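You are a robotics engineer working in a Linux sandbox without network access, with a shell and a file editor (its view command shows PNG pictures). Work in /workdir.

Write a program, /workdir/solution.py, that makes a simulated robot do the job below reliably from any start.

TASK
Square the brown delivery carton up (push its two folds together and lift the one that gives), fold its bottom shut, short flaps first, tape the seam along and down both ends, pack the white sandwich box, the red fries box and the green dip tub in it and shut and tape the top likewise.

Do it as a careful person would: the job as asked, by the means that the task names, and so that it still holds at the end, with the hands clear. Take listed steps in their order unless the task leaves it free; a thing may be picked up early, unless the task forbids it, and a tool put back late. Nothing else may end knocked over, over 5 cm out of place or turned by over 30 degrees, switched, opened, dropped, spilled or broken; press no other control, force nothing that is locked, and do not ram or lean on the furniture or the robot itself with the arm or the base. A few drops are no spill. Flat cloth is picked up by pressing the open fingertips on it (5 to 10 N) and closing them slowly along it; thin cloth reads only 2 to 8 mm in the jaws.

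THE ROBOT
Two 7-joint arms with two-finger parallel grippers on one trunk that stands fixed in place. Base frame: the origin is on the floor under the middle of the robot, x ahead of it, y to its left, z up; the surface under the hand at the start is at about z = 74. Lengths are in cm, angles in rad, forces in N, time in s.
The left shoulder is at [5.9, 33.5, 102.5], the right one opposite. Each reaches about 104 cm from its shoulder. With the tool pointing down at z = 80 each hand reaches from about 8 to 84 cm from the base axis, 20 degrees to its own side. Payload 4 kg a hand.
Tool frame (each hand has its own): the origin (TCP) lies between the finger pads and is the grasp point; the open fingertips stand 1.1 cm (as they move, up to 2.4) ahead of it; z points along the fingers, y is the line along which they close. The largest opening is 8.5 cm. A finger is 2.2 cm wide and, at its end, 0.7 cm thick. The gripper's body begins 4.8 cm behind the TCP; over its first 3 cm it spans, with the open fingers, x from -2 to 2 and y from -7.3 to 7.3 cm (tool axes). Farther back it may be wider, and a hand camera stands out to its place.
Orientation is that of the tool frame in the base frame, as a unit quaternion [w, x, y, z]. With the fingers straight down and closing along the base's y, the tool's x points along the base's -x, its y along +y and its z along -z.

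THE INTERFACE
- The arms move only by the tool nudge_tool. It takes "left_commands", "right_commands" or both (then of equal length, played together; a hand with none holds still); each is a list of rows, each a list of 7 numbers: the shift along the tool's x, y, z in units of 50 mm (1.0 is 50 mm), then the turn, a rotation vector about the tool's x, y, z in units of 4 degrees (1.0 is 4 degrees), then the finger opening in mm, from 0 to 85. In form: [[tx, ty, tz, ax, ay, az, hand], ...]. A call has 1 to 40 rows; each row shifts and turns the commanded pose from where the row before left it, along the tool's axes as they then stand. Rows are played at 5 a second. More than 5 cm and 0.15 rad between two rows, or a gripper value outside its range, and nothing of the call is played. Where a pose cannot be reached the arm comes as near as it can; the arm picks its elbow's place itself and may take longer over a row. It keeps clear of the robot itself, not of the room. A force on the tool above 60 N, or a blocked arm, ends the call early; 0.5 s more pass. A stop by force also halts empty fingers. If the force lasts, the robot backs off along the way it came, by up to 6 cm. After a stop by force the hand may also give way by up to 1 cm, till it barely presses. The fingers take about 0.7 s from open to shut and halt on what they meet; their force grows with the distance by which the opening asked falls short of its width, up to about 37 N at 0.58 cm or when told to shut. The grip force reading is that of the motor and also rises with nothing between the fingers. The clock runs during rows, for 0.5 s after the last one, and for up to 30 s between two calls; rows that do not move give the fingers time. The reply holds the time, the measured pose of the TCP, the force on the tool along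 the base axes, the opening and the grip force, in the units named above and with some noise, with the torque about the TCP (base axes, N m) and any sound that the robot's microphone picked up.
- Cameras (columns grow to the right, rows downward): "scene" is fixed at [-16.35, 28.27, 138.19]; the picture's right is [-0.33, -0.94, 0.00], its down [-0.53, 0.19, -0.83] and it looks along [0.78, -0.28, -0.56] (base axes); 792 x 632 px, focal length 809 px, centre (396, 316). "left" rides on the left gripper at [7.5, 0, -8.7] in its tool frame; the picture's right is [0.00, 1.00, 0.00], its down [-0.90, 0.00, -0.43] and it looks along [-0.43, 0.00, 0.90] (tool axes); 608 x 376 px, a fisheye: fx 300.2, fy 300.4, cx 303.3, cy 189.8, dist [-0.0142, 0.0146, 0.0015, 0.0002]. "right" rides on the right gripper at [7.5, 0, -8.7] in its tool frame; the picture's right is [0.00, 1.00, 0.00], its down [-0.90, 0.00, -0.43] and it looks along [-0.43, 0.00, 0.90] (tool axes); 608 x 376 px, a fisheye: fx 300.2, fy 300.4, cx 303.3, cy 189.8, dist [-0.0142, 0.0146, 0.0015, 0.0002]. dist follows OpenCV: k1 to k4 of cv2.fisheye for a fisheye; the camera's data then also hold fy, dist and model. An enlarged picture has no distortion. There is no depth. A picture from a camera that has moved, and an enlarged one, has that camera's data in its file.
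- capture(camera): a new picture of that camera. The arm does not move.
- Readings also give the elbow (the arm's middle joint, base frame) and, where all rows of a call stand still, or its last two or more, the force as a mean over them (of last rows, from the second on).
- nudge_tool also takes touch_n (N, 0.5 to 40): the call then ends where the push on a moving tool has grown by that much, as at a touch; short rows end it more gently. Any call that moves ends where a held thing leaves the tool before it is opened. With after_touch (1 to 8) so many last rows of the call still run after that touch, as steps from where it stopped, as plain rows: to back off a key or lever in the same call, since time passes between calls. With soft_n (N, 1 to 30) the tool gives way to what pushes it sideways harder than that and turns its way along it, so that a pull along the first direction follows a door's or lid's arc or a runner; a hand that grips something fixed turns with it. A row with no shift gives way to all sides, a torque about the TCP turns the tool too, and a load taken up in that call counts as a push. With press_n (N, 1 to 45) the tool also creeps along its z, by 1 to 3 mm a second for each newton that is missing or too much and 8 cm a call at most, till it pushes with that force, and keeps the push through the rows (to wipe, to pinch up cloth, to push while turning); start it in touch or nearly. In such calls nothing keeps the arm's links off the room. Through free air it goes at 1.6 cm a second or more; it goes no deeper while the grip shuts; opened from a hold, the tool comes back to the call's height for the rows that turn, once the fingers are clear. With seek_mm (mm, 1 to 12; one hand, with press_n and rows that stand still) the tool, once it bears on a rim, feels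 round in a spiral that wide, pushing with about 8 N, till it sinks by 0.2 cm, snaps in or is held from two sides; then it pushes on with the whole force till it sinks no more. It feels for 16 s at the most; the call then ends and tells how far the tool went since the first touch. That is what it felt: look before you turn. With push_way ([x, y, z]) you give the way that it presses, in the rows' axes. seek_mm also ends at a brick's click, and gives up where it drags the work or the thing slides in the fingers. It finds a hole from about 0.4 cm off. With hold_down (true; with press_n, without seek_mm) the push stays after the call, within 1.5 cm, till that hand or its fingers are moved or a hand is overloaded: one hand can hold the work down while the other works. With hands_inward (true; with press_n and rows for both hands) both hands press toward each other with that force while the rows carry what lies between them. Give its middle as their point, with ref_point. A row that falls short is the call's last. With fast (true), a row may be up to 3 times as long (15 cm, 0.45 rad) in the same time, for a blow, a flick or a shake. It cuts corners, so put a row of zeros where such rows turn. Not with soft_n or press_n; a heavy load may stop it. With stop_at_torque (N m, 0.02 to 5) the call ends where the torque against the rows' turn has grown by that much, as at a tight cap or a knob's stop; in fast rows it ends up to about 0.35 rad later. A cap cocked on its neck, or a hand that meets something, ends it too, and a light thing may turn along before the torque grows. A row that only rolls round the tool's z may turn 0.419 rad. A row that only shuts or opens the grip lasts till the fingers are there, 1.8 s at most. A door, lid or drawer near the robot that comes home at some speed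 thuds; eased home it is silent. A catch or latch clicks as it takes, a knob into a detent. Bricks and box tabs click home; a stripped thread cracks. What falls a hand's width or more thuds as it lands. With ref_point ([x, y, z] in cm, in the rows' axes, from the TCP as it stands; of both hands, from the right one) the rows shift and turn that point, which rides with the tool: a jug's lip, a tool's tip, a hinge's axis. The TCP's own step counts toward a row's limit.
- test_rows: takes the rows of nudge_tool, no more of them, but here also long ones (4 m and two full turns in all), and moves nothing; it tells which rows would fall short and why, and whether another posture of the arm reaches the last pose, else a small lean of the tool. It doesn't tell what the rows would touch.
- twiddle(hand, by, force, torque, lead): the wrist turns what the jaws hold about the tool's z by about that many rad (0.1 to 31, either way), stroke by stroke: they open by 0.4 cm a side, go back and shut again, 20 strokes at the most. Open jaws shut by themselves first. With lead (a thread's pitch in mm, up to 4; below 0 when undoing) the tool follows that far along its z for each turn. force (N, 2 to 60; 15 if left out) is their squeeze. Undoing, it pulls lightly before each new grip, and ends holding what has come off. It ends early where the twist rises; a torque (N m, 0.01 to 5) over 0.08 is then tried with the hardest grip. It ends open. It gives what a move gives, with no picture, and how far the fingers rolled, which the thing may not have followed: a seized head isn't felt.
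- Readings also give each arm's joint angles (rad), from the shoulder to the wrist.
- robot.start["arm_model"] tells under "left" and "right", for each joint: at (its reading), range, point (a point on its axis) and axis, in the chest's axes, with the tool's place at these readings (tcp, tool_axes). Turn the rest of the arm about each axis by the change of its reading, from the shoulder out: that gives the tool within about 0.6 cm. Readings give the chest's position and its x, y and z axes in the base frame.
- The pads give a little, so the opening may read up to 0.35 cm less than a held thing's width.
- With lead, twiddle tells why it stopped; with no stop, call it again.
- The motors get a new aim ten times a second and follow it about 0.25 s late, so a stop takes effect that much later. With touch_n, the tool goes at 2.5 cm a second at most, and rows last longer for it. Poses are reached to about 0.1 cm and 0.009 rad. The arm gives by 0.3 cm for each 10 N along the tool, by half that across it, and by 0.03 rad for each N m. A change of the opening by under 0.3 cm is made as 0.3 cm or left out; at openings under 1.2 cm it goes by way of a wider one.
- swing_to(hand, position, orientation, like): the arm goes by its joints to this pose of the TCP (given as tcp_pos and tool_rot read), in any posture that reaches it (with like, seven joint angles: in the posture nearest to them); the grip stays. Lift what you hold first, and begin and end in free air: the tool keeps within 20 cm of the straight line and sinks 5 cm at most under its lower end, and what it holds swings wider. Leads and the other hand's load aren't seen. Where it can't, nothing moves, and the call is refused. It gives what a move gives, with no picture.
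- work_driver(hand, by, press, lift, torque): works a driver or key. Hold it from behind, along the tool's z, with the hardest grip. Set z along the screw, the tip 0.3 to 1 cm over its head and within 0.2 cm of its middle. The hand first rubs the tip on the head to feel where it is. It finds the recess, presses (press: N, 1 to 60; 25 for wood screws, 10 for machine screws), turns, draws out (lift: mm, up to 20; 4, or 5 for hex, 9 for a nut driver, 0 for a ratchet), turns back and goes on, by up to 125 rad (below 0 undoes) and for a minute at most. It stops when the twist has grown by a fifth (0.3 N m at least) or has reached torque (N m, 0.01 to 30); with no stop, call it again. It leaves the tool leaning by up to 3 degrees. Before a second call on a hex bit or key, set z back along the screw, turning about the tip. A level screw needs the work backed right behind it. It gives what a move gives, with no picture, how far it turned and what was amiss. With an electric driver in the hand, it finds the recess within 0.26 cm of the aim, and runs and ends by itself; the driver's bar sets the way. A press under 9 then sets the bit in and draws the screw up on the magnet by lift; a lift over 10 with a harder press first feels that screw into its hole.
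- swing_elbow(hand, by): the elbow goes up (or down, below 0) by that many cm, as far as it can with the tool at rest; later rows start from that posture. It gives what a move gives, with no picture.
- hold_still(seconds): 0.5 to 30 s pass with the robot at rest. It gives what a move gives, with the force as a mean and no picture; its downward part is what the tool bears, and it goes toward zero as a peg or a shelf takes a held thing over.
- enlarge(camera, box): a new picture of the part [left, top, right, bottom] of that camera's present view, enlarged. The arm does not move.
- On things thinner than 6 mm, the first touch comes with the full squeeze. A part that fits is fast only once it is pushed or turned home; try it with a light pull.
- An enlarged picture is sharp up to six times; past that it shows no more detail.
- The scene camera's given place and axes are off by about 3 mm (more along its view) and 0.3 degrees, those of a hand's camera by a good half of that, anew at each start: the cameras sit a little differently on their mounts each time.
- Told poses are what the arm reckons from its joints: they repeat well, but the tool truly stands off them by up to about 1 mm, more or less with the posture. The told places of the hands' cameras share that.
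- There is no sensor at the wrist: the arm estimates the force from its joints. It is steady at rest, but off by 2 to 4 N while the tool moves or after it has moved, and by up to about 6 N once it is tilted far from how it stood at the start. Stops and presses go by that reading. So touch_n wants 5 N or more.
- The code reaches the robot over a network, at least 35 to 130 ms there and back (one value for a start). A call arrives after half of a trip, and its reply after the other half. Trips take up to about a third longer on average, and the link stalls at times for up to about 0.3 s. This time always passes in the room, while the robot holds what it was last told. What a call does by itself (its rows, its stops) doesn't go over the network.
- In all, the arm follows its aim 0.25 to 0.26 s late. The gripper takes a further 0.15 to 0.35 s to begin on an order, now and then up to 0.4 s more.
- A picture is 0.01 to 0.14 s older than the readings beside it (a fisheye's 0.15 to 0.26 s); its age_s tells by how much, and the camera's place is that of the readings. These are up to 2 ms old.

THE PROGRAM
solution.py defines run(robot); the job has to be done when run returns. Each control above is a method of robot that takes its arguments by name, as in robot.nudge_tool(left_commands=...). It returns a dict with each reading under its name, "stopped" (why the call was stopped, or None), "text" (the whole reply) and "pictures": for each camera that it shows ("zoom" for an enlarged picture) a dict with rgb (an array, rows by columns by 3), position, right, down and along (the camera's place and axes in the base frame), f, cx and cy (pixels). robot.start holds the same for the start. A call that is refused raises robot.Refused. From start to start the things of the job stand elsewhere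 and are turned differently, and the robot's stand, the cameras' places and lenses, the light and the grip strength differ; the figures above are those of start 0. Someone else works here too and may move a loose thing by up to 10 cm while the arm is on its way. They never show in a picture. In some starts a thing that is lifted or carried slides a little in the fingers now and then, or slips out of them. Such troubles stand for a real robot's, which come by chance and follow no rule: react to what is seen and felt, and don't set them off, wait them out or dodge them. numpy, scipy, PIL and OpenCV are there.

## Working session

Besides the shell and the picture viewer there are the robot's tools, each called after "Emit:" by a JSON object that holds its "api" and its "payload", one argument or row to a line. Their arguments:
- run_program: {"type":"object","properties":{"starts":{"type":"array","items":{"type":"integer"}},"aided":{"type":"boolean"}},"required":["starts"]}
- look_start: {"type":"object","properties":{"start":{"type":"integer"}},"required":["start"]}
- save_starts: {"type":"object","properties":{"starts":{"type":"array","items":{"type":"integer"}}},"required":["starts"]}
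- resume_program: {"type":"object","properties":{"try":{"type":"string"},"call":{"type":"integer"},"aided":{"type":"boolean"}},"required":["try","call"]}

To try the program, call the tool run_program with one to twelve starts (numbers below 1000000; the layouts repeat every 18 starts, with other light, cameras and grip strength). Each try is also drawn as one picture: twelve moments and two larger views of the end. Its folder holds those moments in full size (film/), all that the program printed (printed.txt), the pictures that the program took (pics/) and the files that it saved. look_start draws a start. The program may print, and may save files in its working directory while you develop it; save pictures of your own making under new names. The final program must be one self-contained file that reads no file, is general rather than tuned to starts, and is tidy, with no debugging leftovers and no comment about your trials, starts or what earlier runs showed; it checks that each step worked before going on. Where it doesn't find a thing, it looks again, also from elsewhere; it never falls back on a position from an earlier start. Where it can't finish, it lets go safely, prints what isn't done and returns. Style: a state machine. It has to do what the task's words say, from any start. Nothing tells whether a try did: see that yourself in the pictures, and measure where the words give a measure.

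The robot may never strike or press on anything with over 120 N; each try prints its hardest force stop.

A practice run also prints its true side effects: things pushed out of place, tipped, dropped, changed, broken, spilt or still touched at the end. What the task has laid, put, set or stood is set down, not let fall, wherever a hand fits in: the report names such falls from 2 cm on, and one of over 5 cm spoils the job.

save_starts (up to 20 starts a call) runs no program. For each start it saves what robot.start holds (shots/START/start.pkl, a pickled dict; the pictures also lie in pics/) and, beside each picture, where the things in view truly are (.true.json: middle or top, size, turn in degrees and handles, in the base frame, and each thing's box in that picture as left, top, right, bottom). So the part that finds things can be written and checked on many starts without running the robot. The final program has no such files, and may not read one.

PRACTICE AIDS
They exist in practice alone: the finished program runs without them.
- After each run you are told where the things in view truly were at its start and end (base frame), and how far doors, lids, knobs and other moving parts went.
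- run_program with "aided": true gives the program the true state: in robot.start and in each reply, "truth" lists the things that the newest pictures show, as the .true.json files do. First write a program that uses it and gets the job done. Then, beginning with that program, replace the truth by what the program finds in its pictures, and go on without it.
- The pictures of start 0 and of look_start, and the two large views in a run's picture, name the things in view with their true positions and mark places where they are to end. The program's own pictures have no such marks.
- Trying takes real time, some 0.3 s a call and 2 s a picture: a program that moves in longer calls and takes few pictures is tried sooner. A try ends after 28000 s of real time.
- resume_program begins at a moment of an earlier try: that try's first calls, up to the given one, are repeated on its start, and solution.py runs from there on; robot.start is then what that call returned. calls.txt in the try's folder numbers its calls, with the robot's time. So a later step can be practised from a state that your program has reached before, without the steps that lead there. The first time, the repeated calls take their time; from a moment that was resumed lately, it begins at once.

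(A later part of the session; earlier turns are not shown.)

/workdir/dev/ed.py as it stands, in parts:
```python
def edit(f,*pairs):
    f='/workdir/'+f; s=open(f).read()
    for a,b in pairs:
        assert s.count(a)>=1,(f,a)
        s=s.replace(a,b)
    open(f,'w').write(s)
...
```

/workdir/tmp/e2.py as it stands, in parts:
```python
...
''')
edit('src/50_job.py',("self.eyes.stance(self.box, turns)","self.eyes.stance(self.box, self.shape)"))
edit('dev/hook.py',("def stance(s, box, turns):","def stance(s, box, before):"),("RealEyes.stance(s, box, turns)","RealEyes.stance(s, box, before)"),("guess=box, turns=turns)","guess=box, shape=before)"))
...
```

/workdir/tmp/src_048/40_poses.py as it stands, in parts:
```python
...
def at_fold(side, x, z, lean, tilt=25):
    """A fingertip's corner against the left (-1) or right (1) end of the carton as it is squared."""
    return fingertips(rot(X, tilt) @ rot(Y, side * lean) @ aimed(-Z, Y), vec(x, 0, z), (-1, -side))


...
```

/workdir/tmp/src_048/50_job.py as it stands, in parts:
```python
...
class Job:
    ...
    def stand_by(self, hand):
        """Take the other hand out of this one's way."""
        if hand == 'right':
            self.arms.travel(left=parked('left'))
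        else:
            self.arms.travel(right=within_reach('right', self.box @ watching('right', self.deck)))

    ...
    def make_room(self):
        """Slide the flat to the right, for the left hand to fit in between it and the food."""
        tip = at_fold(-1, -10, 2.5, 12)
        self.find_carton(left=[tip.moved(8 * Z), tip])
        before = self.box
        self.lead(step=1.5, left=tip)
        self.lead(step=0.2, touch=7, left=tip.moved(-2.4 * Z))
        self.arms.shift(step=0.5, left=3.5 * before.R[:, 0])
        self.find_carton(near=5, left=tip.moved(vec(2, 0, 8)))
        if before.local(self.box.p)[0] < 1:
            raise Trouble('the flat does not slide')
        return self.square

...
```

View /workdir/runs/048_start291/film.png

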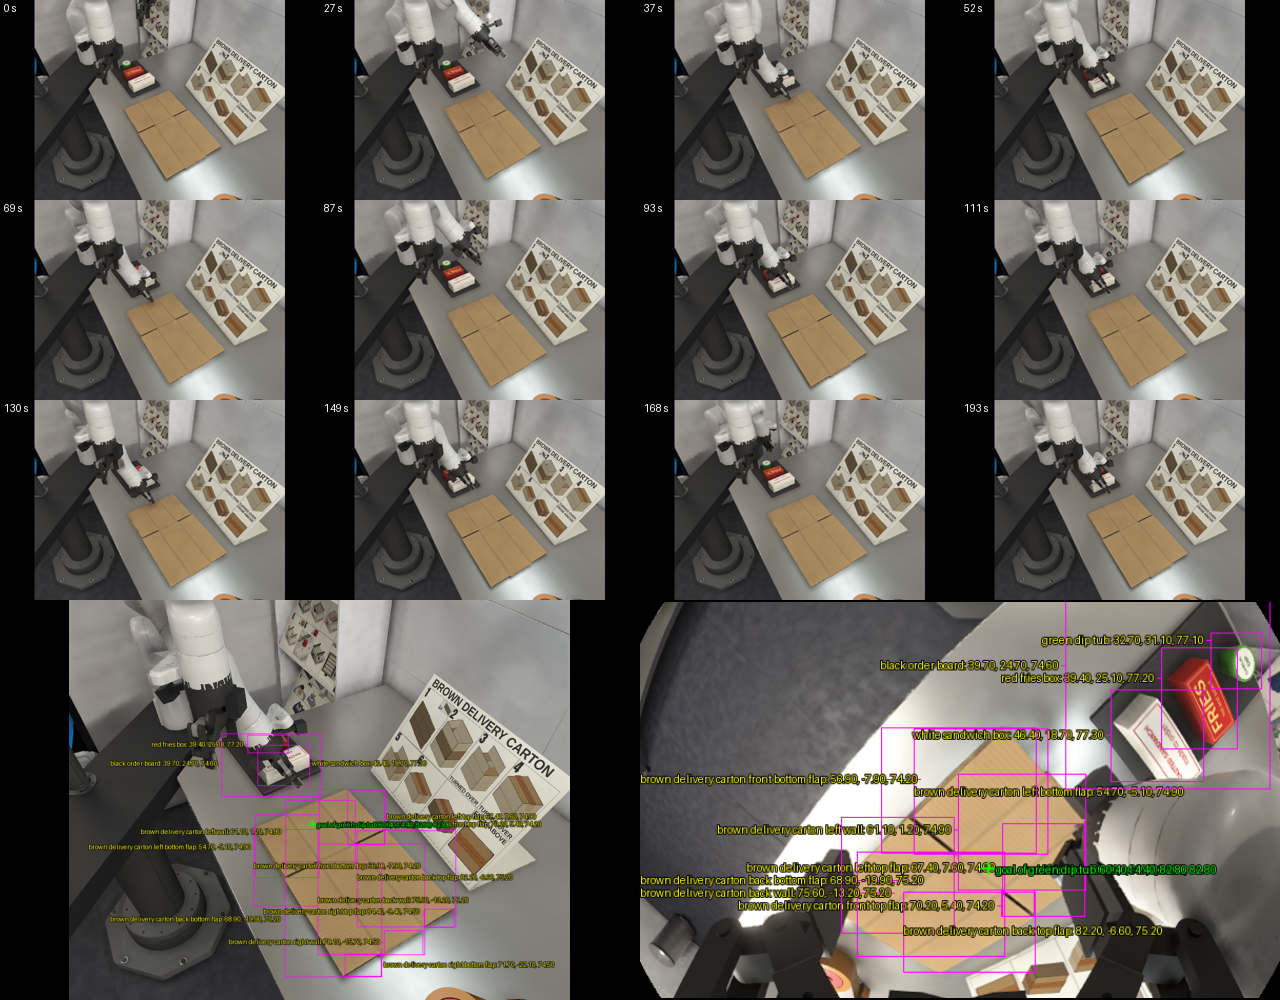

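```bash
cd /workdir; cat src/20_arms.py
```

```text
# -------------------------------------------------------------------------------------------- arms

def chain(*links):
    """Rows of centre and radius of the balls that cover rods, each given by its ends and its radius."""
    return np.array([[*centre, radius] for a, b, radius in links
                     for centre in np.linspace(a, b, 2 + int(1.3 * np.linalg.norm(b - a) / radius))])


def placed(balls, pose):
    return np.column_stack([pose.point(balls[:, :3]), balls[:, 3]])


@lru_cache(None)
def hand_balls(width):
    """The hand up to the wrist, in the tool's axes."""
    links = [(-WRIST * Z, -12 * Z, 5.0), (vec(-3, 0, -10), vec(8, 0, -10), 3.0), (vec(5.5, -3, -16), vec(5.5, 3, -16), 3.2)]
    for side in (-1, 1):
        pad, knuckle = vec(0, side * (width / 2 + 0.6), -2), vec(0, side * (4.2 + 0.175 * width), -6)
        links += [(pad + 3.4 * Z, pad, 1.5), (pad - Z, knuckle, 2.2), (knuckle, -9 * Z, 2.6), (pad - Z, -8 * Z, 2.0)]
    return chain(*links)


def forearm_balls(hand, tool):
    """The forearm that goes with a pose of the tool; it rises toward the elbow as far as the arm is bent."""
    arm = SHOULDER[hand] - tool.wrist
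    return chain((tool.wrist, tool.wrist + 0.4 * arm + 0.35 * np.sqrt(excess(73 ** 2 - arm @ arm)) * Z, 5.0))


@lru_cache(None)
def thing_balls(name):
    """A thing that is carried, in its own axes."""
    if name == GUN:
        return chain((vec(-18, -2.8, 0), vec(-6, -2.8, 0), 2.5), (0 * X, 0.1 * X, 7.0), (vec(6, -3, 0), ROLLER, 4.0))
    length, width, height = SIZE[name]
    end = vec(max(length / 2 - 2, 0.1), 0, 0)
    return chain((height / 2 * Z - end, height / 2 * Z + end, 4.0))


class Linkage:
    """The joints of one arm, after the model that the robot gives. It takes many postures at once."""

    ELBOW_IN = {'left': -0.7, 'right': 0.4}     # the left elbow leaves room for the arm with the tape gun

    def __init__(self, start, hand):
        model = {key: np.array(value, float) for key, value in start['arm_model'][hand].items()}
        chest = Pose(np.array(start['chest position'], float), np.array(start['chest axes'], float).T)
        self.hand, self.rest, self.ends = hand, model['at'], model['range'][:, 1] - 0.02
        self.points, self.axes = chest.point(model['point']), model['axis'] @ chest.R.T
        self.tool = chest @ Pose(model['tcp'], Rotation.from_matrix(model['tool_axes'].T).as_matrix())

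    def forward(self, joints):
        """The tool's places and axes, and a point on and the way of each joint's axis."""
        place, frame, points, axes = np.zeros((len(joints), 3)), np.tile(np.eye(3), (len(joints), 1, 1)), [], []
        for point, axis, angles in zip(self.points, self.axes, (joints - self.rest).T):
            points.append(place + frame @ point)
            axes.append(frame @ axis)
            frame = frame @ Rotation.from_rotvec(np.outer(angles, axis)).as_matrix()
            place = points[-1] - frame @ point
        return place + frame @ self.tool.p, frame @ self.tool.R, np.stack(points, 1), np.stack(axes, 1)

    def poses(self, joints):
        return [Pose(*pair) for pair in zip(*self.forward(joints)[:2])]

    def approach(self, joints, goal, rounds):
        """The nearest postures that reach the goal, and by how much they miss it."""
        for _ in range(rounds):
            place, frame, points, axes = self.forward(joints)
            miss = np.hstack([(goal.p - place) / 30, Rotation.from_matrix(goal.R @ frame.swapaxes(1, 2)).as_rotvec()])
            rates = np.dstack([np.cross(axes, place[:, None] - points) / 30, axes])
            step = (rates @ np.linalg.solve(rates.swapaxes(1, 2) @ rates + 0.002 * np.eye(6), miss[..., None]))[..., 0]
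            joints = np.clip(joints + step / np.maximum(2.5 * np.abs(step).max(1, keepdims=True), 1), -self.ends, self.ends)
        return joints, np.linalg.norm(miss, axis=1)

    def strain(self, joints, way):
        """How badly the postures suit a way: joints near their ends, a straight wrist, an elbow turned in."""
        worst = np.zeros(len(joints))
        for goal in way:
            joints, miss = self.approach(joints, goal, 3)
            tight = excess(np.array([0.6, 0.3, 0.6, 0.1, 0.7, 0.3, 0.6]) - self.ends + np.abs(joints)).sum(1)
            elbow = excess(joints[:, 2] - self.ELBOW_IN[self.hand]) + excess(-1.3 - joints[:, 2]) + 2 * excess(np.abs(joints[:, 1] - 0.6) - 0.7)
            straight = excess(0.35 - np.abs(joints[:, 5]))
            worst = np.maximum(worst, 60 * excess(miss - 0.005) + 4 * tight + 1.5 * elbow + 5 * straight)
        return worst

    def best_posture(self, now, way):
        """The posture at the start of a way that suits it best, and its strain."""
        bearing = SIDE[self.hand] * np.radians(heading(way[0].wrist - SHOULDER[self.hand]))
        seeds = [[bearing + 0.6 * elbow, 0.7, elbow, 1.6, roll, bend, spin] for elbow, roll, bend, spin in
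                 product((-1.2, -0.6, 0, 0.6, 1.2), (-1, 1), (-0.9, 0.9), (-2, 0, 2))]
        joints, miss = self.approach(np.array([now, *seeds]), way[0], 25)
        joints = joints[(miss < miss.min() + 0.004)]
        strain = self.strain(joints, way) + 10 * excess(-joints[:, 3])
        best = np.argmin(strain + 0.06 * np.abs(joints - now).max(1))
        return joints[best], strain[best]

    def legs(self, start, end):
        """Postures that cut a swing into pieces in which the tool goes fairly straight."""
        places = self.forward(np.linspace(start, end, 9))[0]
        bow = np.linalg.norm(places - np.linspace(places[0], places[-1], 9), axis=1).max()
        if bow < 14 and places[:, 2].min() > places[[0, -1], 2].min() - 3:
            return [end]
        return self.legs(start, (start + end) / 2) + self.legs((start + end) / 2, end)


def in_steps(starts, ways, step, turn):
    """The hands' ways as rows of poses, the same number for each hand."""
    rows, last = [], starts
    for index in range(max(map(len, ways.values()))):
        goals = {hand: way[min(index, len(way) - 1)] for hand, way in ways.items()}
        goals = {hand: goal.opened(last[hand].grip) if goal.grip is None else goal for hand, goal in goals.items()}
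        need = max(max(np.array(last[hand].gap(goal)) / (step, turn)) for hand, goal in goals.items())
        parts = max(1, int(np.ceil(need - 1e-6)))
        rows += [{hand: last[hand].toward(goal, k / parts) for hand, goal in goals.items()} for k in range(1, parts + 1)]
        last = goals
    return rows


def listed(way):
    return [way] if isinstance(way, Pose) else list(way)


class Arms:
    """Moves the hands through absolute poses and keeps the newest readings."""

    def __init__(self, robot, clearance):
        self.robot, self.clearance = robot, clearance
        self.reading = robot.start
        self.linkage = {hand: Linkage(robot.start, hand) for hand in HANDS}
        self.aim = {hand: self.pose(hand).opened(min(85.0, 10 * self.width(hand))) for hand in HANDS}
        self.carrying = dict.fromkeys(HANDS)
        self.held = dict.fromkeys(HANDS)    # the tool, in the axes of the thing that it carries
        self.heard = ''

    def pose(self, hand):
        w, x, y, z = self.reading[hand + '_tool_rot']
        return Pose(np.array(self.reading[hand + '_tcp_pos'], float), Rotation.from_quat([x, y, z, w]).as_matrix())

    def joints(self, hand):
        return np.array(self.reading[hand + '_joint angles'], float)

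    def force(self, hand):
        return np.array(self.reading[hand + '_ft_force'], float)

    def width(self, hand):
        return self.reading[hand + '_width']

    def lag(self, hand):
        """How far a load keeps the tool from its aim."""
        return self.pose(hand).p - self.aim[hand].p

    def spread(self, box):
        """How far the carton keeps the hands apart."""
        return (self.lag('right') - self.lag('left')) @ box.R[:, 0]

    def squeeze(self, box):
        """The mean force with which the hands push the carton's ends together."""
        return (self.force('right') - self.force('left')) @ box.R[:, 0] / 2

    def balls(self, hand):
        """Rows of centre and radius of balls that cover an arm."""
        tool, elbow = self.pose(hand), np.array(self.reading[hand + '_elbow'])
        return np.vstack([chain((SHOULDER[hand], elbow, 6.5), (elbow, tool.wrist, 6.0)), placed(hand_balls(self.width(hand)), tool)])

    def load(self, hand):
        """The same for what a hand carries, in the tool's axes."""
        return placed(thing_balls(self.carrying[hand]), self.held[hand].inverse()) if self.carrying[hand] else np.zeros((0, 4))

    def settle(self, *hands):
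        """Take the measured poses for the aims."""
        for hand in hands:
            self.aim[hand] = self.pose(hand).opened(self.aim[hand].grip)

    def wait(self, seconds):
        self.reading = self.robot.hold_still(seconds=seconds)

    def move(self, step=3.0, turn=8.0, hold=0, touch=None, **ways):
        """Lead hands through a pose or a list of poses each. Tells whether a touch of the given force ended it."""
        rows = in_steps(self.aim, {hand: listed(way) for hand, way in ways.items()}, step, turn)
        rows += rows[-1:] * hold
        self.heard = ''
        while rows:
            if any(self.aim[hand].gap(goal)[0] > 4.9 or self.aim[hand].gap(goal)[1] > 8.5 for hand, goal in rows[0].items()):
                rows[:1] = in_steps(self.aim, {hand: [goal] for hand, goal in rows[0].items()}, step, turn)
            played, stop = self._play(rows[:40], **({'touch_n': touch} if touch else {}))
            if stop and 'as was asked' in stop:
                return True
            if stop and 'left the tool' not in stop:
                raise Trouble(f'an arm was stopped: {stop}')
            self._check_loads(stop)
            for hand, goal in rows[played - 1].items():
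                distance, angle = self.aim[hand].gap(goal)
                if not stop and (distance > 1.5 or angle > 6):
                    raise OutOfReach(f'the {hand} arm does not get there')
            rows = rows[played:]
        return False

    def shift(self, step=3.0, **shifts):
        self.move(step=step, **{hand: self.aim[hand].moved(shift) for hand, shift in shifts.items()})

    def set_fingers(self, hand, opening):
        self.move(hold=3, **{hand: self.aim[hand].opened(opening)})

    def grasp(self, hand, width, squeeze):
        """Shut the fingers on a thing of about that width, by some mm more than it lets them. Tells if it is there."""
        for _ in range(5):
            self.set_fingers(hand, max(0, 10 * width - squeeze))
            width = self.width(hand)
            if self.gripping(hand):
                return True
        return False

    def gripping(self, hand):
        return self.width(hand) > max(1.0, self.aim[hand].grip / 10 + 0.2)

    def travel(self, **ways):
        """Go through free air to the first pose of each way, into a posture that suits the rest of it."""
        arcs, swings = {}, {}
        for hand, way in ways.items():
            way, linkage, now = listed(way), self.linkage[hand], self.joints(hand)
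            arc = self._arc(hand, way[0])
            strain = linkage.strain(now[None], self._dense(hand, self.aim[hand], arc + way[1:]))[0]
            posture, least = linkage.best_posture(now, self._dense(hand, way[0], way)) if strain > 0.5 else (None, 0)
            if strain < least + (3 if self.carrying[hand] else 0.7):
                arcs[hand] = arc
            else:
                swings[hand] = posture
        try:
            if arcs:
                self.move(step=4.0, hold=2, **arcs)
        except OutOfReach:
            for hand in arcs:
                way = listed(ways[hand])
                swings[hand] = self.linkage[hand].best_posture(self.joints(hand), self._dense(hand, way[0], way))[0]
        for hand, posture in swings.items():
            self._swing(hand, posture, listed(ways[hand])[0])
        self.settle(*ways)
        if any(np.linalg.norm(self.force(hand)) > 22 for hand in ways):
            raise Trouble('a hand has met something on its way')

    @staticmethod
    def _dense(hand, start, way):
        return [row[hand] for row in in_steps({hand: start}, {hand: way}, 5.0, 12.0)]

    def _risk(self, hand, poses):
        """How near a hand and its load come to the things and to the other arm at these poses."""
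        own, other = np.vstack([hand_balls(self.width(hand)), self.load(hand)]), HANDS[hand == 'left']
        balls = np.vstack([placed(own, pose) for pose in poses])
        others = np.vstack([self.balls(other), placed(self.load(other), self.pose(other))])
        apart = (np.linalg.norm(balls[:, None, :3] - others[:, :3], axis=2) - others[:, 3]).min(1)
        room = np.minimum(self.clearance(balls[:, :3]), apart) - balls[:, 3]
        return np.mean(excess(2.5 - room.reshape(len(poses), -1).min(1)) ** 2)

    def _arc(self, hand, goal):
        """The way to the goal, bowed up or toward the shoulder as far as the things in between need."""
        start, shares = self.aim[hand], np.linspace(0, 1, 13)[1:]
        inward = unit((SHOULDER[hand] - (start.p + goal.p) / 2) * vec(1, 1, 0))
        bows = [(up, back) for up, back in product((0, 4, 9, 16), (0, 6, 14)) if up + back < 2 * max(start.gap(goal))] or [(0, 0)]

        def arc(up, back):
            way = [start.toward(goal, share).moved(min(1, 4 * share, 4 - 4 * share) * (up * Z + back * inward)) for share in shares]
            return [within_reach(hand, pose, REACH - 1) for pose in way[:-1]] + [goal]

        return arc(*min(bows, key=lambda bow: self._risk(hand, arc(*bow)) + 0.01 * sum(bow)))

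    def _swing(self, hand, posture, goal):
        """Go by the joints, with the arm turned aside, raised or folded as far as the things in between need."""
        linkage, now = self.linkage[hand], self.joints(hand)

        def corners(aside, up, fold):
            detour = np.array([aside, -up, 0, fold, 0, 0, 0])
            return [now, now + detour + 0.1 * (posture - now), posture + detour - 0.1 * (posture - now), posture]

        def risk(detour):
            path = np.vstack([np.linspace(a, b, 12) for a, b in zip(corners(*detour), corners(*detour)[1:])])
            return self._risk(hand, linkage.poses(path)) + 0.3 * np.abs(detour).sum() + 9 * excess(np.abs(path) - linkage.ends - 0.02).max()

        detour = min(product((0, -0.25, 0.25, -0.5), (0, 0.15, 0.3, 0.5), (0, 0.3, 0.6)), key=risk)
        stations = corners(*detour) if any(detour) else [now, posture]
        legs = [leg for a, b in zip(stations, stations[1:]) for leg in linkage.legs(a, b)]
        for joints, tool in zip(legs, linkage.poses(np.array(legs))[:-1] + [goal]):
            self._leg(hand, joints, tool)
        self.move(hold=2, **{hand: self.aim[hand].opened(goal.grip)})

    def _leg(self, hand, joints, tool):
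        """One swing, in halves if the robot finds no way."""
        x, y, z, w = Rotation.from_matrix(tool.R).as_quat()
        try:
            self.reading = self.robot.swing_to(hand=hand, position=tool.p.tolist(), orientation=[w, x, y, z], like=joints.tolist())
        except self.robot.Refused:
            middle = (self.joints(hand) + joints) / 2
            if np.abs(middle - joints).max() < 0.1:
                raise
            self._leg(hand, middle, self.linkage[hand].poses(middle[None])[0])
            self._leg(hand, joints, tool)
            return
        self.settle(hand)
        self._check_loads(self.reading['stopped'])
        if self.pose(hand).gap(tool)[0] > 1.5:
            raise OutOfReach(f'the {hand} arm does not get there')

    def _check_loads(self, stop):
        for hand, thing in self.carrying.items():
            if thing and (not self.gripping(hand) or stop and 'left the tool' in stop and hand in stop):
                self.carrying[hand] = None
                raise Slip(thing, self.pose(hand) @ self.held[hand].inverse())

    def _play(self, rows, **order):
        """One call. Tells how many rows were played, and why it was stopped."""
        for hand in rows[0]:
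            commands = order[hand + '_commands'] = []
            for last, pose in zip([self.aim[hand]] + [row[hand] for row in rows], (row[hand] for row in rows)):
                turn = turn_between(last.R, pose.R) / np.radians(4)
                commands.append([*map(float, (*last.local(pose.p) / 5, *turn, pose.grip))])
        self.reading = self.robot.nudge_tool(**order)
        text, stop = self.reading['text'], self.reading['stopped']
        self.heard += ' '.join(line for line in text.splitlines() if line.startswith('heard'))
        short = dict(re.findall(r'(left|right) hand out of reach.*?row (\d+)', text))
        played = min(map(int, [*short.values(), *re.findall(r'row (\d+)', stop or '')[:1], len(rows)]))
        self.aim.update(rows[played - 1])
        self.settle(*short)
        if stop:
            self.settle(*(HANDS if 'measured one' in stop else rows[0]))
        return played, stop
```

```bash
cd /workdir; ./build.sh log stop=turn; sed -n '/^def at_fold(/,/^def leaning/p' src/40_poses.py; sed -n '/^def crowded/,/^$/p' src/40_poses.py
```

```text
2281 lines
def at_fold(side, x, z, lean, tilt=25):
    """A fingertip's corner against the left (-1) or right (1) end of the carton as it is squared."""
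    return fingertips(rot(X, tilt) @ rot(Y, side * lean) @ aimed(-Z, Y), vec(x, 0, z), (-1, -side))


def fold_posture(flat):
    """Lean and tilt with which the right hand reaches the flat's right fold."""
    postures = [(10, 25), (10, 35), (10, 45), (6, 45), (2, 45), (-3, 45), (-3, 52)]
    return next((p for p in postures if stretch('right', flat @ at_fold(1, 31, 4, *p)) < REACH - 1), postures[-1])


def at_folds(angle, lean, tilt, gap=0.0):
    """Left and right fingertip at the folds of the lying carton, whose walls stand at an angle of up to 90."""
    c, s = cos_sin(angle)
    push = np.interp(angle, [FLAT, 15, 30, 50, 90], [0.6, 1.2, 0.9, 0.3, 0])
    return (at_fold(-1, -11.8 - gap, np.interp(angle, [FLAT, 40, 90], [0.42, 0.45, 0.9]), np.interp(angle, [FLAT, 15, 40, 90], [12, 14, 16, 32])),
            at_fold(1, 12 + 17 * c - push + 1.3 * gap, 0.32 + 17 * s, np.interp(angle, [15, 90], [lean, 16]), tilt))


def at_walls(angle, tilt, up):
    """The same for angles from 90 on: the left one is low on its wall, the right one so far up on its own."""
    c, s = cos_sin(angle)
    return (at_fold(-1, -12 + 4 * c - 0.4 * s, 0.4 + 4 * s + 0.4 * c, np.interp(angle, [90, 135], [45, 70])),
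            at_fold(1, 12 + up * c + 0.4 * s, 0.4 + up * s - 0.4 * c, 16, tilt))


def least_tilt(box, pose, reach=REACH - 3):
    """The least tilt toward the robot with which the right arm reaches a pose."""
    return next((tilt for tilt in range(25, 60, 5) if stretch('right', box @ pose(tilt)) < reach), 60)


def wall_tilt(box):
    return least_tilt(box, lambda tilt: at_walls(90, tilt, 17)[1].moved(X), REACH)


def leaning(box):
def crowded(flat, food):
    """Whether food stands where the left hand's knuckle goes as the flat is squared."""
    knuckle = flat.point(vec(-19.5, -2.5, 0))
    return any(outside(place.local(knuckle), SIZE[name][0] / 2, SIZE[name][1] / 2) < 2 for name, place in food.items())
```

Emit:
{"api": "run_program", "payload": {
  "starts": [291],
  "aided": true
}}

```text
start 291: the program ran to its end; ended at 178 s after 93 calls; force stops 0; side effects: none; picture: runs/049_start291/film.png
truly, at the start (base frame, cm): brown delivery carton middle [60.7, 1.3, 74.2], turned -44.0 degrees; white sandwich box middle [46.4, 18.7, 77.3], turned -130.0 degrees; brown delivery carton inside top [57.6, -1.9, 82.8], turned -44.0 degrees; red fries box middle [39.4, 25.1, 77.2], turned -135.0 degrees; green dip tub middle [32.7, 31.1, 77.1], turned -132.0 degrees; brown delivery carton left bottom flap middle [51.9, -2.7, 74.9], turned to 0.0 degrees (shut 90.0, open 0.0); brown delivery carton front bottom flap middle [54.2, -5.4, 74.2], turned to 0.0 degrees (shut 90.0, open 0.0); brown delivery carton left wall middle [58.2, 3.8, 74.9], turned to 2.0 degrees (shut 90.0, open 0.0); black order board middle [39.7, 24.7, 74.6], turned -132.0 degrees; brown delivery carton back bottom flap middle [66.3, -17.3, 75.2], turned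 to 0.0 degrees (shut 90.0, open 0.0); brown delivery carton left top flap middle [64.5, 10.2, 74.9], turned to 0.0 degrees (shut 90.0, open 0.0); brown delivery carton right bottom flap middle [69.1, -19.5, 74.5], turned to -0.0 degrees (shut 90.0, open 0.0); brown delivery carton back wall middle [72.9, -10.6, 75.2], turned to 178.0 degrees (shut 90.0, open 0.0); brown delivery carton front top flap middle [67.3, 8.0, 74.2], turned to 0.0 degrees (shut 90.0, open 0.0); brown delivery carton right wall middle [75.4, -13.0, 74.5], turned to 2.0 degrees (shut 90.0, open 0.0); brown delivery carton back top flap middle [79.4, -3.9, 75.2], turned to 0.0 degrees (shut 90.0, open 0.0)
truly, at the end (base frame, cm): brown delivery carton middle [63.2, -1.0, 74.2], turned -45.0 degrees; white sandwich box middle [46.4, 18.7, 77.3], turned -130.0 degrees; brown delivery carton inside top [60.0, -4.2, 82.8], turned -45.0 degrees; red fries box middle [39.4, 25.1, 77.2], turned -135.0 degrees; green dip tub middle [32.7, 31.1, 77.1], turned -132.0 degrees; brown delivery carton left wall middle [60.7, 1.5, 74.9], turned to 2.0 degrees (shut 90.0, open 0.0); brown delivery carton left bottom flap middle [54.3, -4.9, 74.9], turned to 0.0 degrees (shut 90.0, open 0.0); brown delivery carton left top flap middle [67.0, 7.9, 74.9], turned to 0.0 degrees (shut 90.0, open 0.0); brown delivery carton front bottom flap middle [56.6, -7.7, 74.2], turned to 0.0 degrees (shut 90.0, open 0.0); brown delivery carton front top flap middle [69.8, 5.7, 74.2], turned to 0.0 degrees (shut 90.0, open 0.0); black order board middle [39.7, 24.7, 74.6], turned -132.0 degrees; brown delivery carton back wall middle [75.2, -13.0, 75.2], turned to 178.0 degrees (shut 90.0, open 0.0); brown delivery carton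 back bottom flap middle [68.6, -19.6, 75.2], turned to 0.0 degrees (shut 90.0, open 0.0); brown delivery carton back top flap middle [81.8, -6.3, 75.2], turned to 0.0 degrees (shut 90.0, open 0.0); brown delivery carton right wall middle [77.8, -15.4, 74.5], turned to 2.0 degrees (shut 90.0, open 0.0); brown delivery carton right bottom flap middle [71.4, -21.8, 74.5], turned to -0.0 degrees (shut 90.0, open 0.0)
truly, parts that move: brown delivery carton left bottom flap turns from 90 (shut) to 0 (open) degrees: 0 at the start, 0 to 0 on the way, 0 at the end; brown delivery carton front bottom flap turns from 90 (shut) to 0 (open) degrees: 0 at the start, 0 to 0 on the way, 0 at the end; brown delivery carton left wall turns from 90 (shut) to 0 (open) degrees: 2 at the start, 2 to 2 on the way, 2 at the end; brown delivery carton back bottom flap turns from 90 (shut) to 0 (open) degrees: 0 at the start, 0 to 0 on the way, 0 at the end; brown delivery carton left top flap turns from 90 (shut) to 0 (open) degrees: 0 at the start, 0 to 0 on the way, 0 at the end; brown delivery carton right bottom flap turns from 90 (shut) to 0 (open) degrees: -0 at the start, -0 to -0 on the way, -0 at the end; brown delivery carton back wall turns from 90 (shut) to 0 (open) degrees: 178 at the start, 178 to 178 on the way, 178 at the end; brown delivery carton front top flap turns from 90 (shut) to 0 (open) degrees: 0 at the start, 0 to 0 on the way, 0 at the end
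make_room: the left arm does not get there
back_off: the left arm does not get there
make_room: the left arm does not get there
back_off: the left arm does not get there
make_room: the left arm does not get there
back_off: the left arm does not get there
make_room: the left arm does not get there
back_off: the left arm does not get there
make_room: the left arm does not get there
back_off: the left arm does not get there
Not done: squaring the carton, taping its bottom, packing it, taping its top
```

```bash
cd /workdir; head -60 runs/049_start291/log.txt | sed -E 's/ => .*//; s/ w0\.[0-9]*\/[0-9]*//' | cut -c1-300
```

```text
   survey {'carton': ('(60.9 1.2)', -45), 'tape gun': ('(93.0 -34.9)', 53), 'fries box': ('(39.2 25.3)', 43), 'dip tub': ('(32.8 31.1)', -111), 'sandwich box': ('(46.3 18.8)', 50)}
>> square at call 3
   see likeliest  (0, 2, 0, 0, 0)  3.4s
>> make_room at call 3
[4] 15s close_in:151<find_carton:210 swing_to |l p(-24.9 8.2 37.0) e(3.2 -0.3 2.7) F(-1 -1 -1) w8.52/0 q(-0.8 0.5 -1.4 1.5 0.4 1.3 2.2) like(-0.0 -0.0 0.0 0.0 -0.0 -0.0 0.0)
[5] 19s close_in:151<find_carton:210 swing_to |l p(2.5 -1.1 46.6) e(27.3 -9.4 9.7) F(-2 -3 2) w8.52/0 q(-0.5 0.6 -1.2 1.6 -0.6 0.3 1.5) like(-0.0 0.0 -0.0 0.0 0.0 -0.0 -0.0)
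[6] 23s close_in:151<find_carton:210 swing_to |l p(-5.8 14.0 26.6) e(-8.3 15.1 -20.0) F(1 -2 3) w8.52/0 q(-0.2 0.6 -0.9 1.8 -1.6 -0.8 0.9) like(0.0 -0.0 0.1 0.0 -0.0 0.0 0.0)
[7] 25s close_in:151<find_carton:210 swing_to |l p(-11.2 0.1 12.9) e(-5.4 -13.9 -13.7) F(-0 1 2) w8.52/0 q(0.2 0.8 -0.8 1.8 -1.9 -1.0 0.7) like(0.0 -0.0 0.0 0.0 -0.0 0.0 0.0)
[8] 27s close_in:151<find_carton:210 |l p(-11.2 0.1 12.9) e(0.0 0.0 -0.0) F(-0 1 2) q(0.2 0.8 -0.8 1.8 -1.9 -1.0 0.7)
   see carton  (60.5 1.6) -44 err(-0.3 0.1) -0.4 (0.98 1.00 127306.80) 1.1s
[12] 30s make_room:244 |l p(-11.2 0.1 4.8) e(-0.4 -0.1 -8.1) F(-0 -1 3) q(0.2 0.9 -0.7 1.9 -1.7 -1.0 0.5)
[13] 33s make_room:245 |l p(-11.1 0.1 3.4) e(0.1 -0.0 -1.5) F(-1 -1 4) q(0.2 0.9 -0.7 1.9 -1.6 -0.9 0.5) STOP stopped in row 11 (left hand): the force on the tool changed by as much as was asked; the commanded pose now lies on the row's line, as far along as t
[14] 38s make_room:246 |l p(-7.6 0.1 3.4) e(3.5 -0.0 0.0) F(-4 -1 4) q(0.9 0.8 0.3 1.8 -2.6 -0.4 1.2)
[15] 41s close_in:151<find_carton:210 swing_to |l p(-17.0 24.8 29.7) e(-9.4 24.7 26.3) F(-0 -2 3) q(0.3 0.3 0.2 1.8 -2.5 -0.4 1.1) like(-0.0 -0.0 -0.0 -0.0 0.0 -0.0 0.0)
[16] 44s close_in:151<find_carton:210 swing_to |l p(-22.1 23.8 36.9) e(-5.2 -1.0 7.2) F(-1 -1 3) q(-0.2 0.3 -0.7 1.8 -1.9 -1.0 0.8) like(0.0 -0.0 0.0 -0.0 -0.0 0.0 0.0)
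[17] 46s close_in:151<find_carton:210 swing_to |l p(-9.1 0.0 12.8) e(13.0 -23.8 -24.1) F(-1 -1 2) q(0.2 0.8 -0.8 1.8 -1.9 -1.1 0.7) like(0.0 -0.0 0.0 -0.0 -0.0 0.0 0.0)
[18] 48s close_in:151<find_carton:210 |l p(-9.2 0.1 12.9) e(-0.1 0.1 0.1) F(-0 -2 2) q(0.2 0.8 -0.8 1.8 -1.9 -1.1 0.8)
   see carton  (61.9 0.2) -45 err(1.7 0.0) -0.7 (0.98 1.00 126600.80) 1.7s
>> square at call 21
   see likeliest  (0, 2, 0, 0, 0)  3.6s
>> make_room at call 21
[22] 57s close_in:151<find_carton:210 |l p(-11.2 0.1 12.9) e(-0.0 0.0 0.0) F(-0 -2 2) q(0.2 0.8 -0.8 1.8 -1.9 -1.0 0.8)
   see carton  (62.0 0.1) -44 err(1.8 0.0) -0.4 (0.98 1.00 125738.00) 1.2s
[26] 62s make_room:244 |l p(-11.1 0.1 4.9) e(0.2 0.0 -8.0) F(-1 -2 3) q(0.8 0.8 0.1 1.8 -2.3 -0.5 0.9)
[27] 65s make_room:245 |l p(-11.1 0.2 3.4) e(0.1 0.1 -1.5) F(-0 -1 5) q(0.8 0.8 0.1 1.8 -2.2 -0.4 0.9) STOP stopped in row 11 (left hand): the force on the tool changed by as much as was asked; the commanded pose now lies on the row's line, as far along as t
[28] 68s make_room:246 |l p(-9.2 0.2 3.4) e(1.9 -0.0 0.0) F(-4 -1 4) q(1.0 0.9 0.5 1.8 -3.0 -0.3 1.5) ['left hand out of reach, approached as far as the arm can: row 5 (row 5: the arm would meet the other arm; short by 0.5 cm and 0.0 rad)']
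[29] 69s make_room:246 |l p(-9.2 0.2 3.4) e(0.0 0.0 0.0) F(-4 -2 4) q(1.0 0.9 0.5 1.8 -3.0 -0.3 1.5) ['left hand out of reach, approached as far as the arm can: row 1 (row 1: the arm would meet the other arm; short by 1.1 cm and 0.0 rad)']
[30] 70s make_room:246 |l p(-9.2 0.2 3.4) e(0.0 0.0 0.0) F(-4 -2 4) q(1.0 0.9 0.5 1.8 -3.0 -0.3 1.5) ['left hand out of reach, approached as far as the arm can: row 1 (row 1: the arm would meet the other arm; short by 1.6 cm and 0.0 rad)']
!! make_room: the left arm does not get there
[31] 72s back_off:143<recover:81 |l p(-9.0 0.1 3.5) e(0.2 -0.1 0.1) F(-1 -2 4) w1.00/0 q(1.0 0.9 0.5 1.8 -3.0 -0.3 1.5)
[32] 73s back_off:144<recover:81 |l p(-9.0 0.1 3.5) e(0.2 -0.1 0.1) F(-1 -2 4) w1.00/0 q(1.0 0.9 0.5 1.8 -3.0 -0.3 1.5) ['left hand out of reach, approached as far as the arm can: row 1 (row 1: the arm would meet the other arm; short by 1.0 cm and 0.0 rad)']
[33] 74s back_off:144<recover:81 |l p(-9.0 0.1 3.5) e(0.0 0.0 0.0) F(-1 -2 4) w1.00/0 q(1.0 0.9 0.5 1.8 -3.0 -0.3 1.5) ['left hand out of reach, approached as far as the arm can: row 1 (row 1: the arm would meet the other arm; short by 1.9 cm and 0.0 rad)']
!! back_off: the left arm does not get there
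>> make_room at call 33
[34] 77s close_in:151<find_carton:210 swing_to |l p(-18.2 24.0 28.2) e(-9.2 23.9 24.7) F(-0 -2 1) w1.00/0 q(0.4 0.3 0.3 1.8 -2.8 -0.4 1.4) like(-0.1 -0.0 -0.1 -0.0 0.1 -0.0 -0.1)
[35] 80s close_in:151<find_carton:210 swing_to |l p(-24.4 23.5 36.0) e(-6.1 -0.5 7.8) F(-0 -2 2) w1.00/0 q(-0.2 0.3 -0.7 1.8 -2.0 -1.0 0.8) like(0.0 -0.0 0.0 -0.0 -0.0 0.0 0.0)
[36] 82s close_in:151<find_carton:210 swing_to |l p(-11.1 0.0 12.8) e(13.2 -23.4 -23.2) F(-1 0 2) w1.00/0 q(0.2 0.8 -0.8 1.8 -1.9 -1.1 0.7) like(0.0 -0.0 0.0 0.0 -0.0 0.0 0.0)
[37] 84s close_in:151<find_carton:210 |l p(-11.1 0.1 12.9) e(0.0 0.1 0.1) F(-1 0 2) q(0.2 0.8 -0.8 1.8 -1.9 -1.1 0.7)
   see carton  (62.7 -0.6) -44 err(-0.3 0.0) 0.6 (0.98 1.00 125274.40) 1.2s
[41] 90s make_room:244 |l p(-11.2 0.1 4.9) e(0.9 0.0 -8.0) F(-0 -1 2) q(0.9 0.8 0.3 1.8 -2.6 -0.4 1.2)
[42] 92s make_room:245 |l p(-11.2 0.2 3.4) e(-0.1 0.1 -1.5) F(-0 -1 4) q(0.9 0.8 0.3 1.8 -2.6 -0.3 1.2) STOP stopped in row 11 (left hand): the force on the tool changed by as much as was asked; the commanded pose now lies on the row's line, as far along as t
[43] 93s make_room:246 |l p(-10.8 0.1 3.4) e(0.4 -0.0 0.0) F(-2 -1 5) q(0.9 0.8 0.3 1.8 -2.6 -0.4 1.2) ['left hand out of reach, approached as far as the arm can: row 2 (row 2: the arm would meet the other arm; short by 0.5 cm and 0.0 rad)']
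[44] 94s make_room:246 |l p(-10.8 0.1 3.4) e(0.0 0.0 0.0) F(-2 -1 5) q(0.9 0.8 0.3 1.8 -2.6 -0.4 1.2) ['left hand out of reach, approached as far as the arm can: row 1 (row 1: the arm would meet the other arm; short by 1.1 cm and 0.0 rad)']
[45] 95s make_room:246 |l p(-10.8 0.1 3.4) e(0.0 -0.0 0.0) F(-2 -1 5) q(0.9 0.8 0.3 1.8 -2.6 -0.4 1.2) ['left hand out of reach, approached as far as the arm can: row 1 (row 1: the arm would meet the other arm; short by 1.6 cm and 0.0 rad)']
!! make_room: the left arm does not get there
[46] 97s back_off:143<recover:81 |l p(-10.7 0.1 3.5) e(0.1 -0.0 0.1) F(0 -1 6) q(0.9 0.8 0.3 1.8 -2.6 -0.4 1.2)
[47] 100s back_off:144<recover:81 |l p(-11.8 -1.9 8.8) e(-1.0 -2.0 5.4) F(1 -1 -0) w1.00/0 q(1.0 0.7 0.4 1.8 -2.7 -0.5 1.3)
[48] 100s rise:132<back_off:145 |l p(-11.8 -1.9 10.9) e(-0.0 0.0 2.1) F(1 -1 0) w1.00/0 q(1.0 0.7 0.4 1.8 -2.7 -0.5 1.3) ['left hand out of reach, approached as far as the arm can: row 1 (row 1: the arm would meet the other arm; short by 0.3 cm and 0.0 rad)']
[49] 101s rise:132<back_off:145 |l p(-11.8 -1.9 10.9) e(0.0 0.0 -0.0) F(1 -1 0) w1.00/0 q(1.0 0.7 0.4 1.8 -2.7 -0.5 1.3) ['left hand out of reach, approached as far as the arm can: row 1 (row 1: the arm would meet the other arm; short by 2.8 cm and 0.0 rad)']
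!! back_off: the left arm does not get there
>> make_room at call 49
[50] 104s close_in:151<find_carton:210 swing_to |l p(-46.7 6.4 14.2) e(-34.8 8.3 3.3) F(0 -0 2) w1.00/0 q(0.4 0.2 0.3 2.4 -2.6 -0.6 1.3) like(0.0 -0.0 0.0 0.0 -0.0 0.0 0.0)
[51] 108s close_in:151<find_carton:210 swing_to |l p(-44.8 14.1 20.3) e(1.8 7.7 6.1) F(-3 -1 1) w1.00/0 q(-0.2 0.3 -0.7 2.3 -2.0 -1.0 0.8) like(0.0 -0.0 0.0 -0.0 -0.0 0.0 0.0)
[52] 110s close_in:151<find_carton:210 swing_to |l p(-11.1 0.1 12.8) e(33.7 -14.0 -7.5) F(-2 1 1) w1.00/0 q(0.2 0.8 -0.8 1.7 -1.9 -1.1 0.8) like(0.0 -0.0 0.0 0.0 -0.0 0.0 0.0)
[53] 112s close_in:151<find_carton:210 |l p(-11.1 0.1 12.9) e(-0.0 0.0 0.0) F(-2 1 1) q(0.2 0.8 -0.8 1.7 -1.9 -1.1 0.8)
   see carton  (62.7 -0.6) -44 err(-0.3 0.0) 0.6 (0.98 1.00 125802.60) 1.5s
[57] 118s make_room:244 |l p(-11.2 0.1 4.9) e(-0.1 0.0 -8.0) F(-1 -1 2) q(0.9 0.8 0.3 1.8 -2.6 -0.4 1.2)
[58] 121s make_room:245 |l p(-11.3 0.1 3.3) e(-0.1 0.0 -1.5) F(-0 -2 4) q(0.9 0.8 0.3 1.8 -2.6 -0.3 1.2) STOP stopped in row 11 (left hand): the force on the tool changed by as much as was asked; the commanded pose now lies on the row's line, as far along as t
[59] 122s make_room:246 |l p(-10.8 0.1 3.3) e(0.5 -0.0 0.0) F(-2 -3 5) q(0.9 0.8 0.3 1.8 -2.6 -0.4 1.2) ['left hand out of reach, approached as far as the arm can: row 2 (row 2: the arm would meet the other arm; short by 0.5 cm and 0.0 rad)']
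[60] 122s make_room:246 |l p(-10.8 0.1 3.3) e(0.0 0.0 0.0) F(-2 -3 4) q(0.9 0.8 0.3 1.8 -2.6 -0.4 1.2) ['left hand out of reach, approached as far as the arm can: row 1 (row 1: the arm would meet the other arm; short by 1.0 cm and 0.0 rad)']
```

```bash
cd /workdir; python3 - <<'E'
import sys; sys.path.insert(0,'dev')
from ed import *
edit('src/50_job.py',("""        tip = at_fold(-1, -10, 2.5, 12)
""","""        tip = at_fold(-1, -10, 2.5, 12)
        self.stand_by('left')
"""))
E
./dry.sh 3 | tail -3; ./build.sh log stop=fold_short; ls runs/048_start296/pics | head -5; ls runs/048_start296/pics | wc -l; cat dev/v7.py | head -30
```

```text
== 3  draw 18.0 8 up [37.  6. 12.] 2.0 up [36. -0. 12.] 1.8The carton is packed and taped.
  794s swings 41 141s cpu 34 make_room l CAB 2.0; fold_long l lim 0.1; set_down<return_gun r risk 54.8
2282 lines
000_left.json
000_left.png
000_right.json
000_right.png
000_scene.json
258
ims=[];lab=[]
for f in sys.argv[1:]:
    r=load(f)
    for c in ('left','right'):
        im=r['pics'][c]['rgb']; ims.append(im); lab.append(f.split('/')[1][4:]+' '+f.split('_')[-2]+' '+c)
sheet(ims,4 if len(ims)>2 else 2,380 if len(ims)>2 else 600,labels=lab)
```

Emit:
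{"api": "run_program", "payload": {
  "starts": [291],
  "aided": true
}}

```text
start 291: the program ran to its end; ended at 198 s after 75 calls; force stops 0; side effects: none; picture: runs/050_start291/film.png
truly, at the start (base frame, cm): brown delivery carton middle [60.7, 1.3, 74.2], turned -44.0 degrees; white sandwich box middle [46.4, 18.7, 77.3], turned -130.0 degrees; brown delivery carton inside top [57.6, -1.9, 82.8], turned -44.0 degrees; red fries box middle [39.4, 25.1, 77.2], turned -135.0 degrees; green dip tub middle [32.7, 31.1, 77.1], turned -132.0 degrees; brown delivery carton left bottom flap middle [51.9, -2.7, 74.9], turned to 0.0 degrees (shut 90.0, open 0.0); brown delivery carton front bottom flap middle [54.2, -5.4, 74.2], turned to 0.0 degrees (shut 90.0, open 0.0); brown delivery carton left wall middle [58.2, 3.8, 74.9], turned to 2.0 degrees (shut 90.0, open 0.0); black order board middle [39.7, 24.7, 74.6], turned -132.0 degrees; brown delivery carton back bottom flap middle [66.3, -17.3, 75.2], turned to 0.0 degrees (shut 90.0, open 0.0); brown delivery carton left top flap middle [64.5, 10.2, 74.9], turned to 0.0 degrees (shut 90.0, open 0.0); brown delivery carton right bottom flap middle [69.1, -19.5, 74.5], turned to -0.0 degrees (shut 90.0, open 0.0); brown delivery carton back wall middle [72.9, -10.6, 75.2], turned to 178.0 degrees (shut 90.0, open 0.0); brown delivery carton front top flap middle [67.3, 8.0, 74.2], turned to 0.0 degrees (shut 90.0, open 0.0); brown delivery carton right wall middle [75.4, -13.0, 74.5], turned to 2.0 degrees (shut 90.0, open 0.0); brown delivery carton back top flap middle [79.4, -3.9, 75.2], turned to 0.0 degrees (shut 90.0, open 0.0)
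truly, at the end (base frame, cm): brown delivery carton middle [56.0, -17.8, 87.6], turned -64.0 degrees; white sandwich box middle [46.4, 18.7, 77.3], turned -130.0 degrees; brown delivery carton inside top [63.9, -14.0, 92.1], turned -64.0 degrees; red fries box middle [39.4, 25.1, 77.2], turned -135.0 degrees; green dip tub middle [32.7, 31.1, 77.1], turned -132.0 degrees; brown delivery carton right bottom flap middle [69.2, -25.1, 96.6], turned to -0.0 degrees (shut 90.0, open 0.0); brown delivery carton left bottom flap middle [58.7, -3.1, 96.6], turned to -0.0 degrees (shut 90.0, open 0.0); brown delivery carton left wall middle [58.7, -3.1, 87.6], turned to 89.5 degrees (shut 90.0, open 0.0); brown delivery carton right wall middle [69.2, -25.1, 87.6], turned to 89.5 degrees (shut 90.0, open 0.0); brown delivery carton left top flap middle [58.7, -3.1, 78.7], turned to -0.0 degrees (shut 90.0, open 0.0); brown delivery carton right top flap middle [69.2, -25.1, 78.7], turned to -0.0 degrees (shut 90.0, open 0.0); brown delivery carton back bottom flap middle [71.8, -10.4, 97.0], turned to 0.0 degrees (shut 90.0, open 0.0); brown delivery carton front bottom flap middle [56.1, -17.8, 97.0], turned to 0.1 degrees (shut 90.0, open 0.0); brown delivery carton back wall middle [71.8, -10.4, 87.6], turned to 90.5 degrees (shut 90.0, open 0.0); brown delivery carton back top flap middle [71.8, -10.4, 78.3], turned to 0.0 degrees (shut 90.0, open 0.0); brown delivery carton front top flap middle [56.1, -17.8, 78.3], turned to 0.5 degrees (shut 90.0, open 0.0)
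truly, parts that move: brown delivery carton left bottom flap turns from 90 (shut) to 0 (open) degrees: 0 at the start, 0 to 0 on the way, -0 at the end; brown delivery carton front bottom flap turns from 90 (shut) to 0 (open) degrees: 0 at the start, 0 to 0.1 on the way, 0.1 at the end; brown delivery carton left wall turns from 90 (shut) to 0 (open) degrees: 2 at the start, 2 to 135 on the way, 89.5 at the end; brown delivery carton back bottom flap turns from 90 (shut) to 0 (open) degrees: 0 at the start, 0 to 0 on the way, 0 at the end; brown delivery carton left top flap turns from 90 (shut) to 0 (open) degrees: 0 at the start, 0 to 0 on the way, -0 at the end; brown delivery carton right bottom flap turns from 90 (shut) to 0 (open) degrees: -0 at the start, -0 to -0 on the way, -0 at the end; brown delivery carton back wall turns from 90 (shut) to 0 (open) degrees: 178 at the start, 45 to 178 on the way, 90.5 at the end; brown delivery carton front top flap turns from 90 (shut) to 0 (open) degrees: 0 at the start, 0 to 0.5 on the way, 0.5 at the end
```

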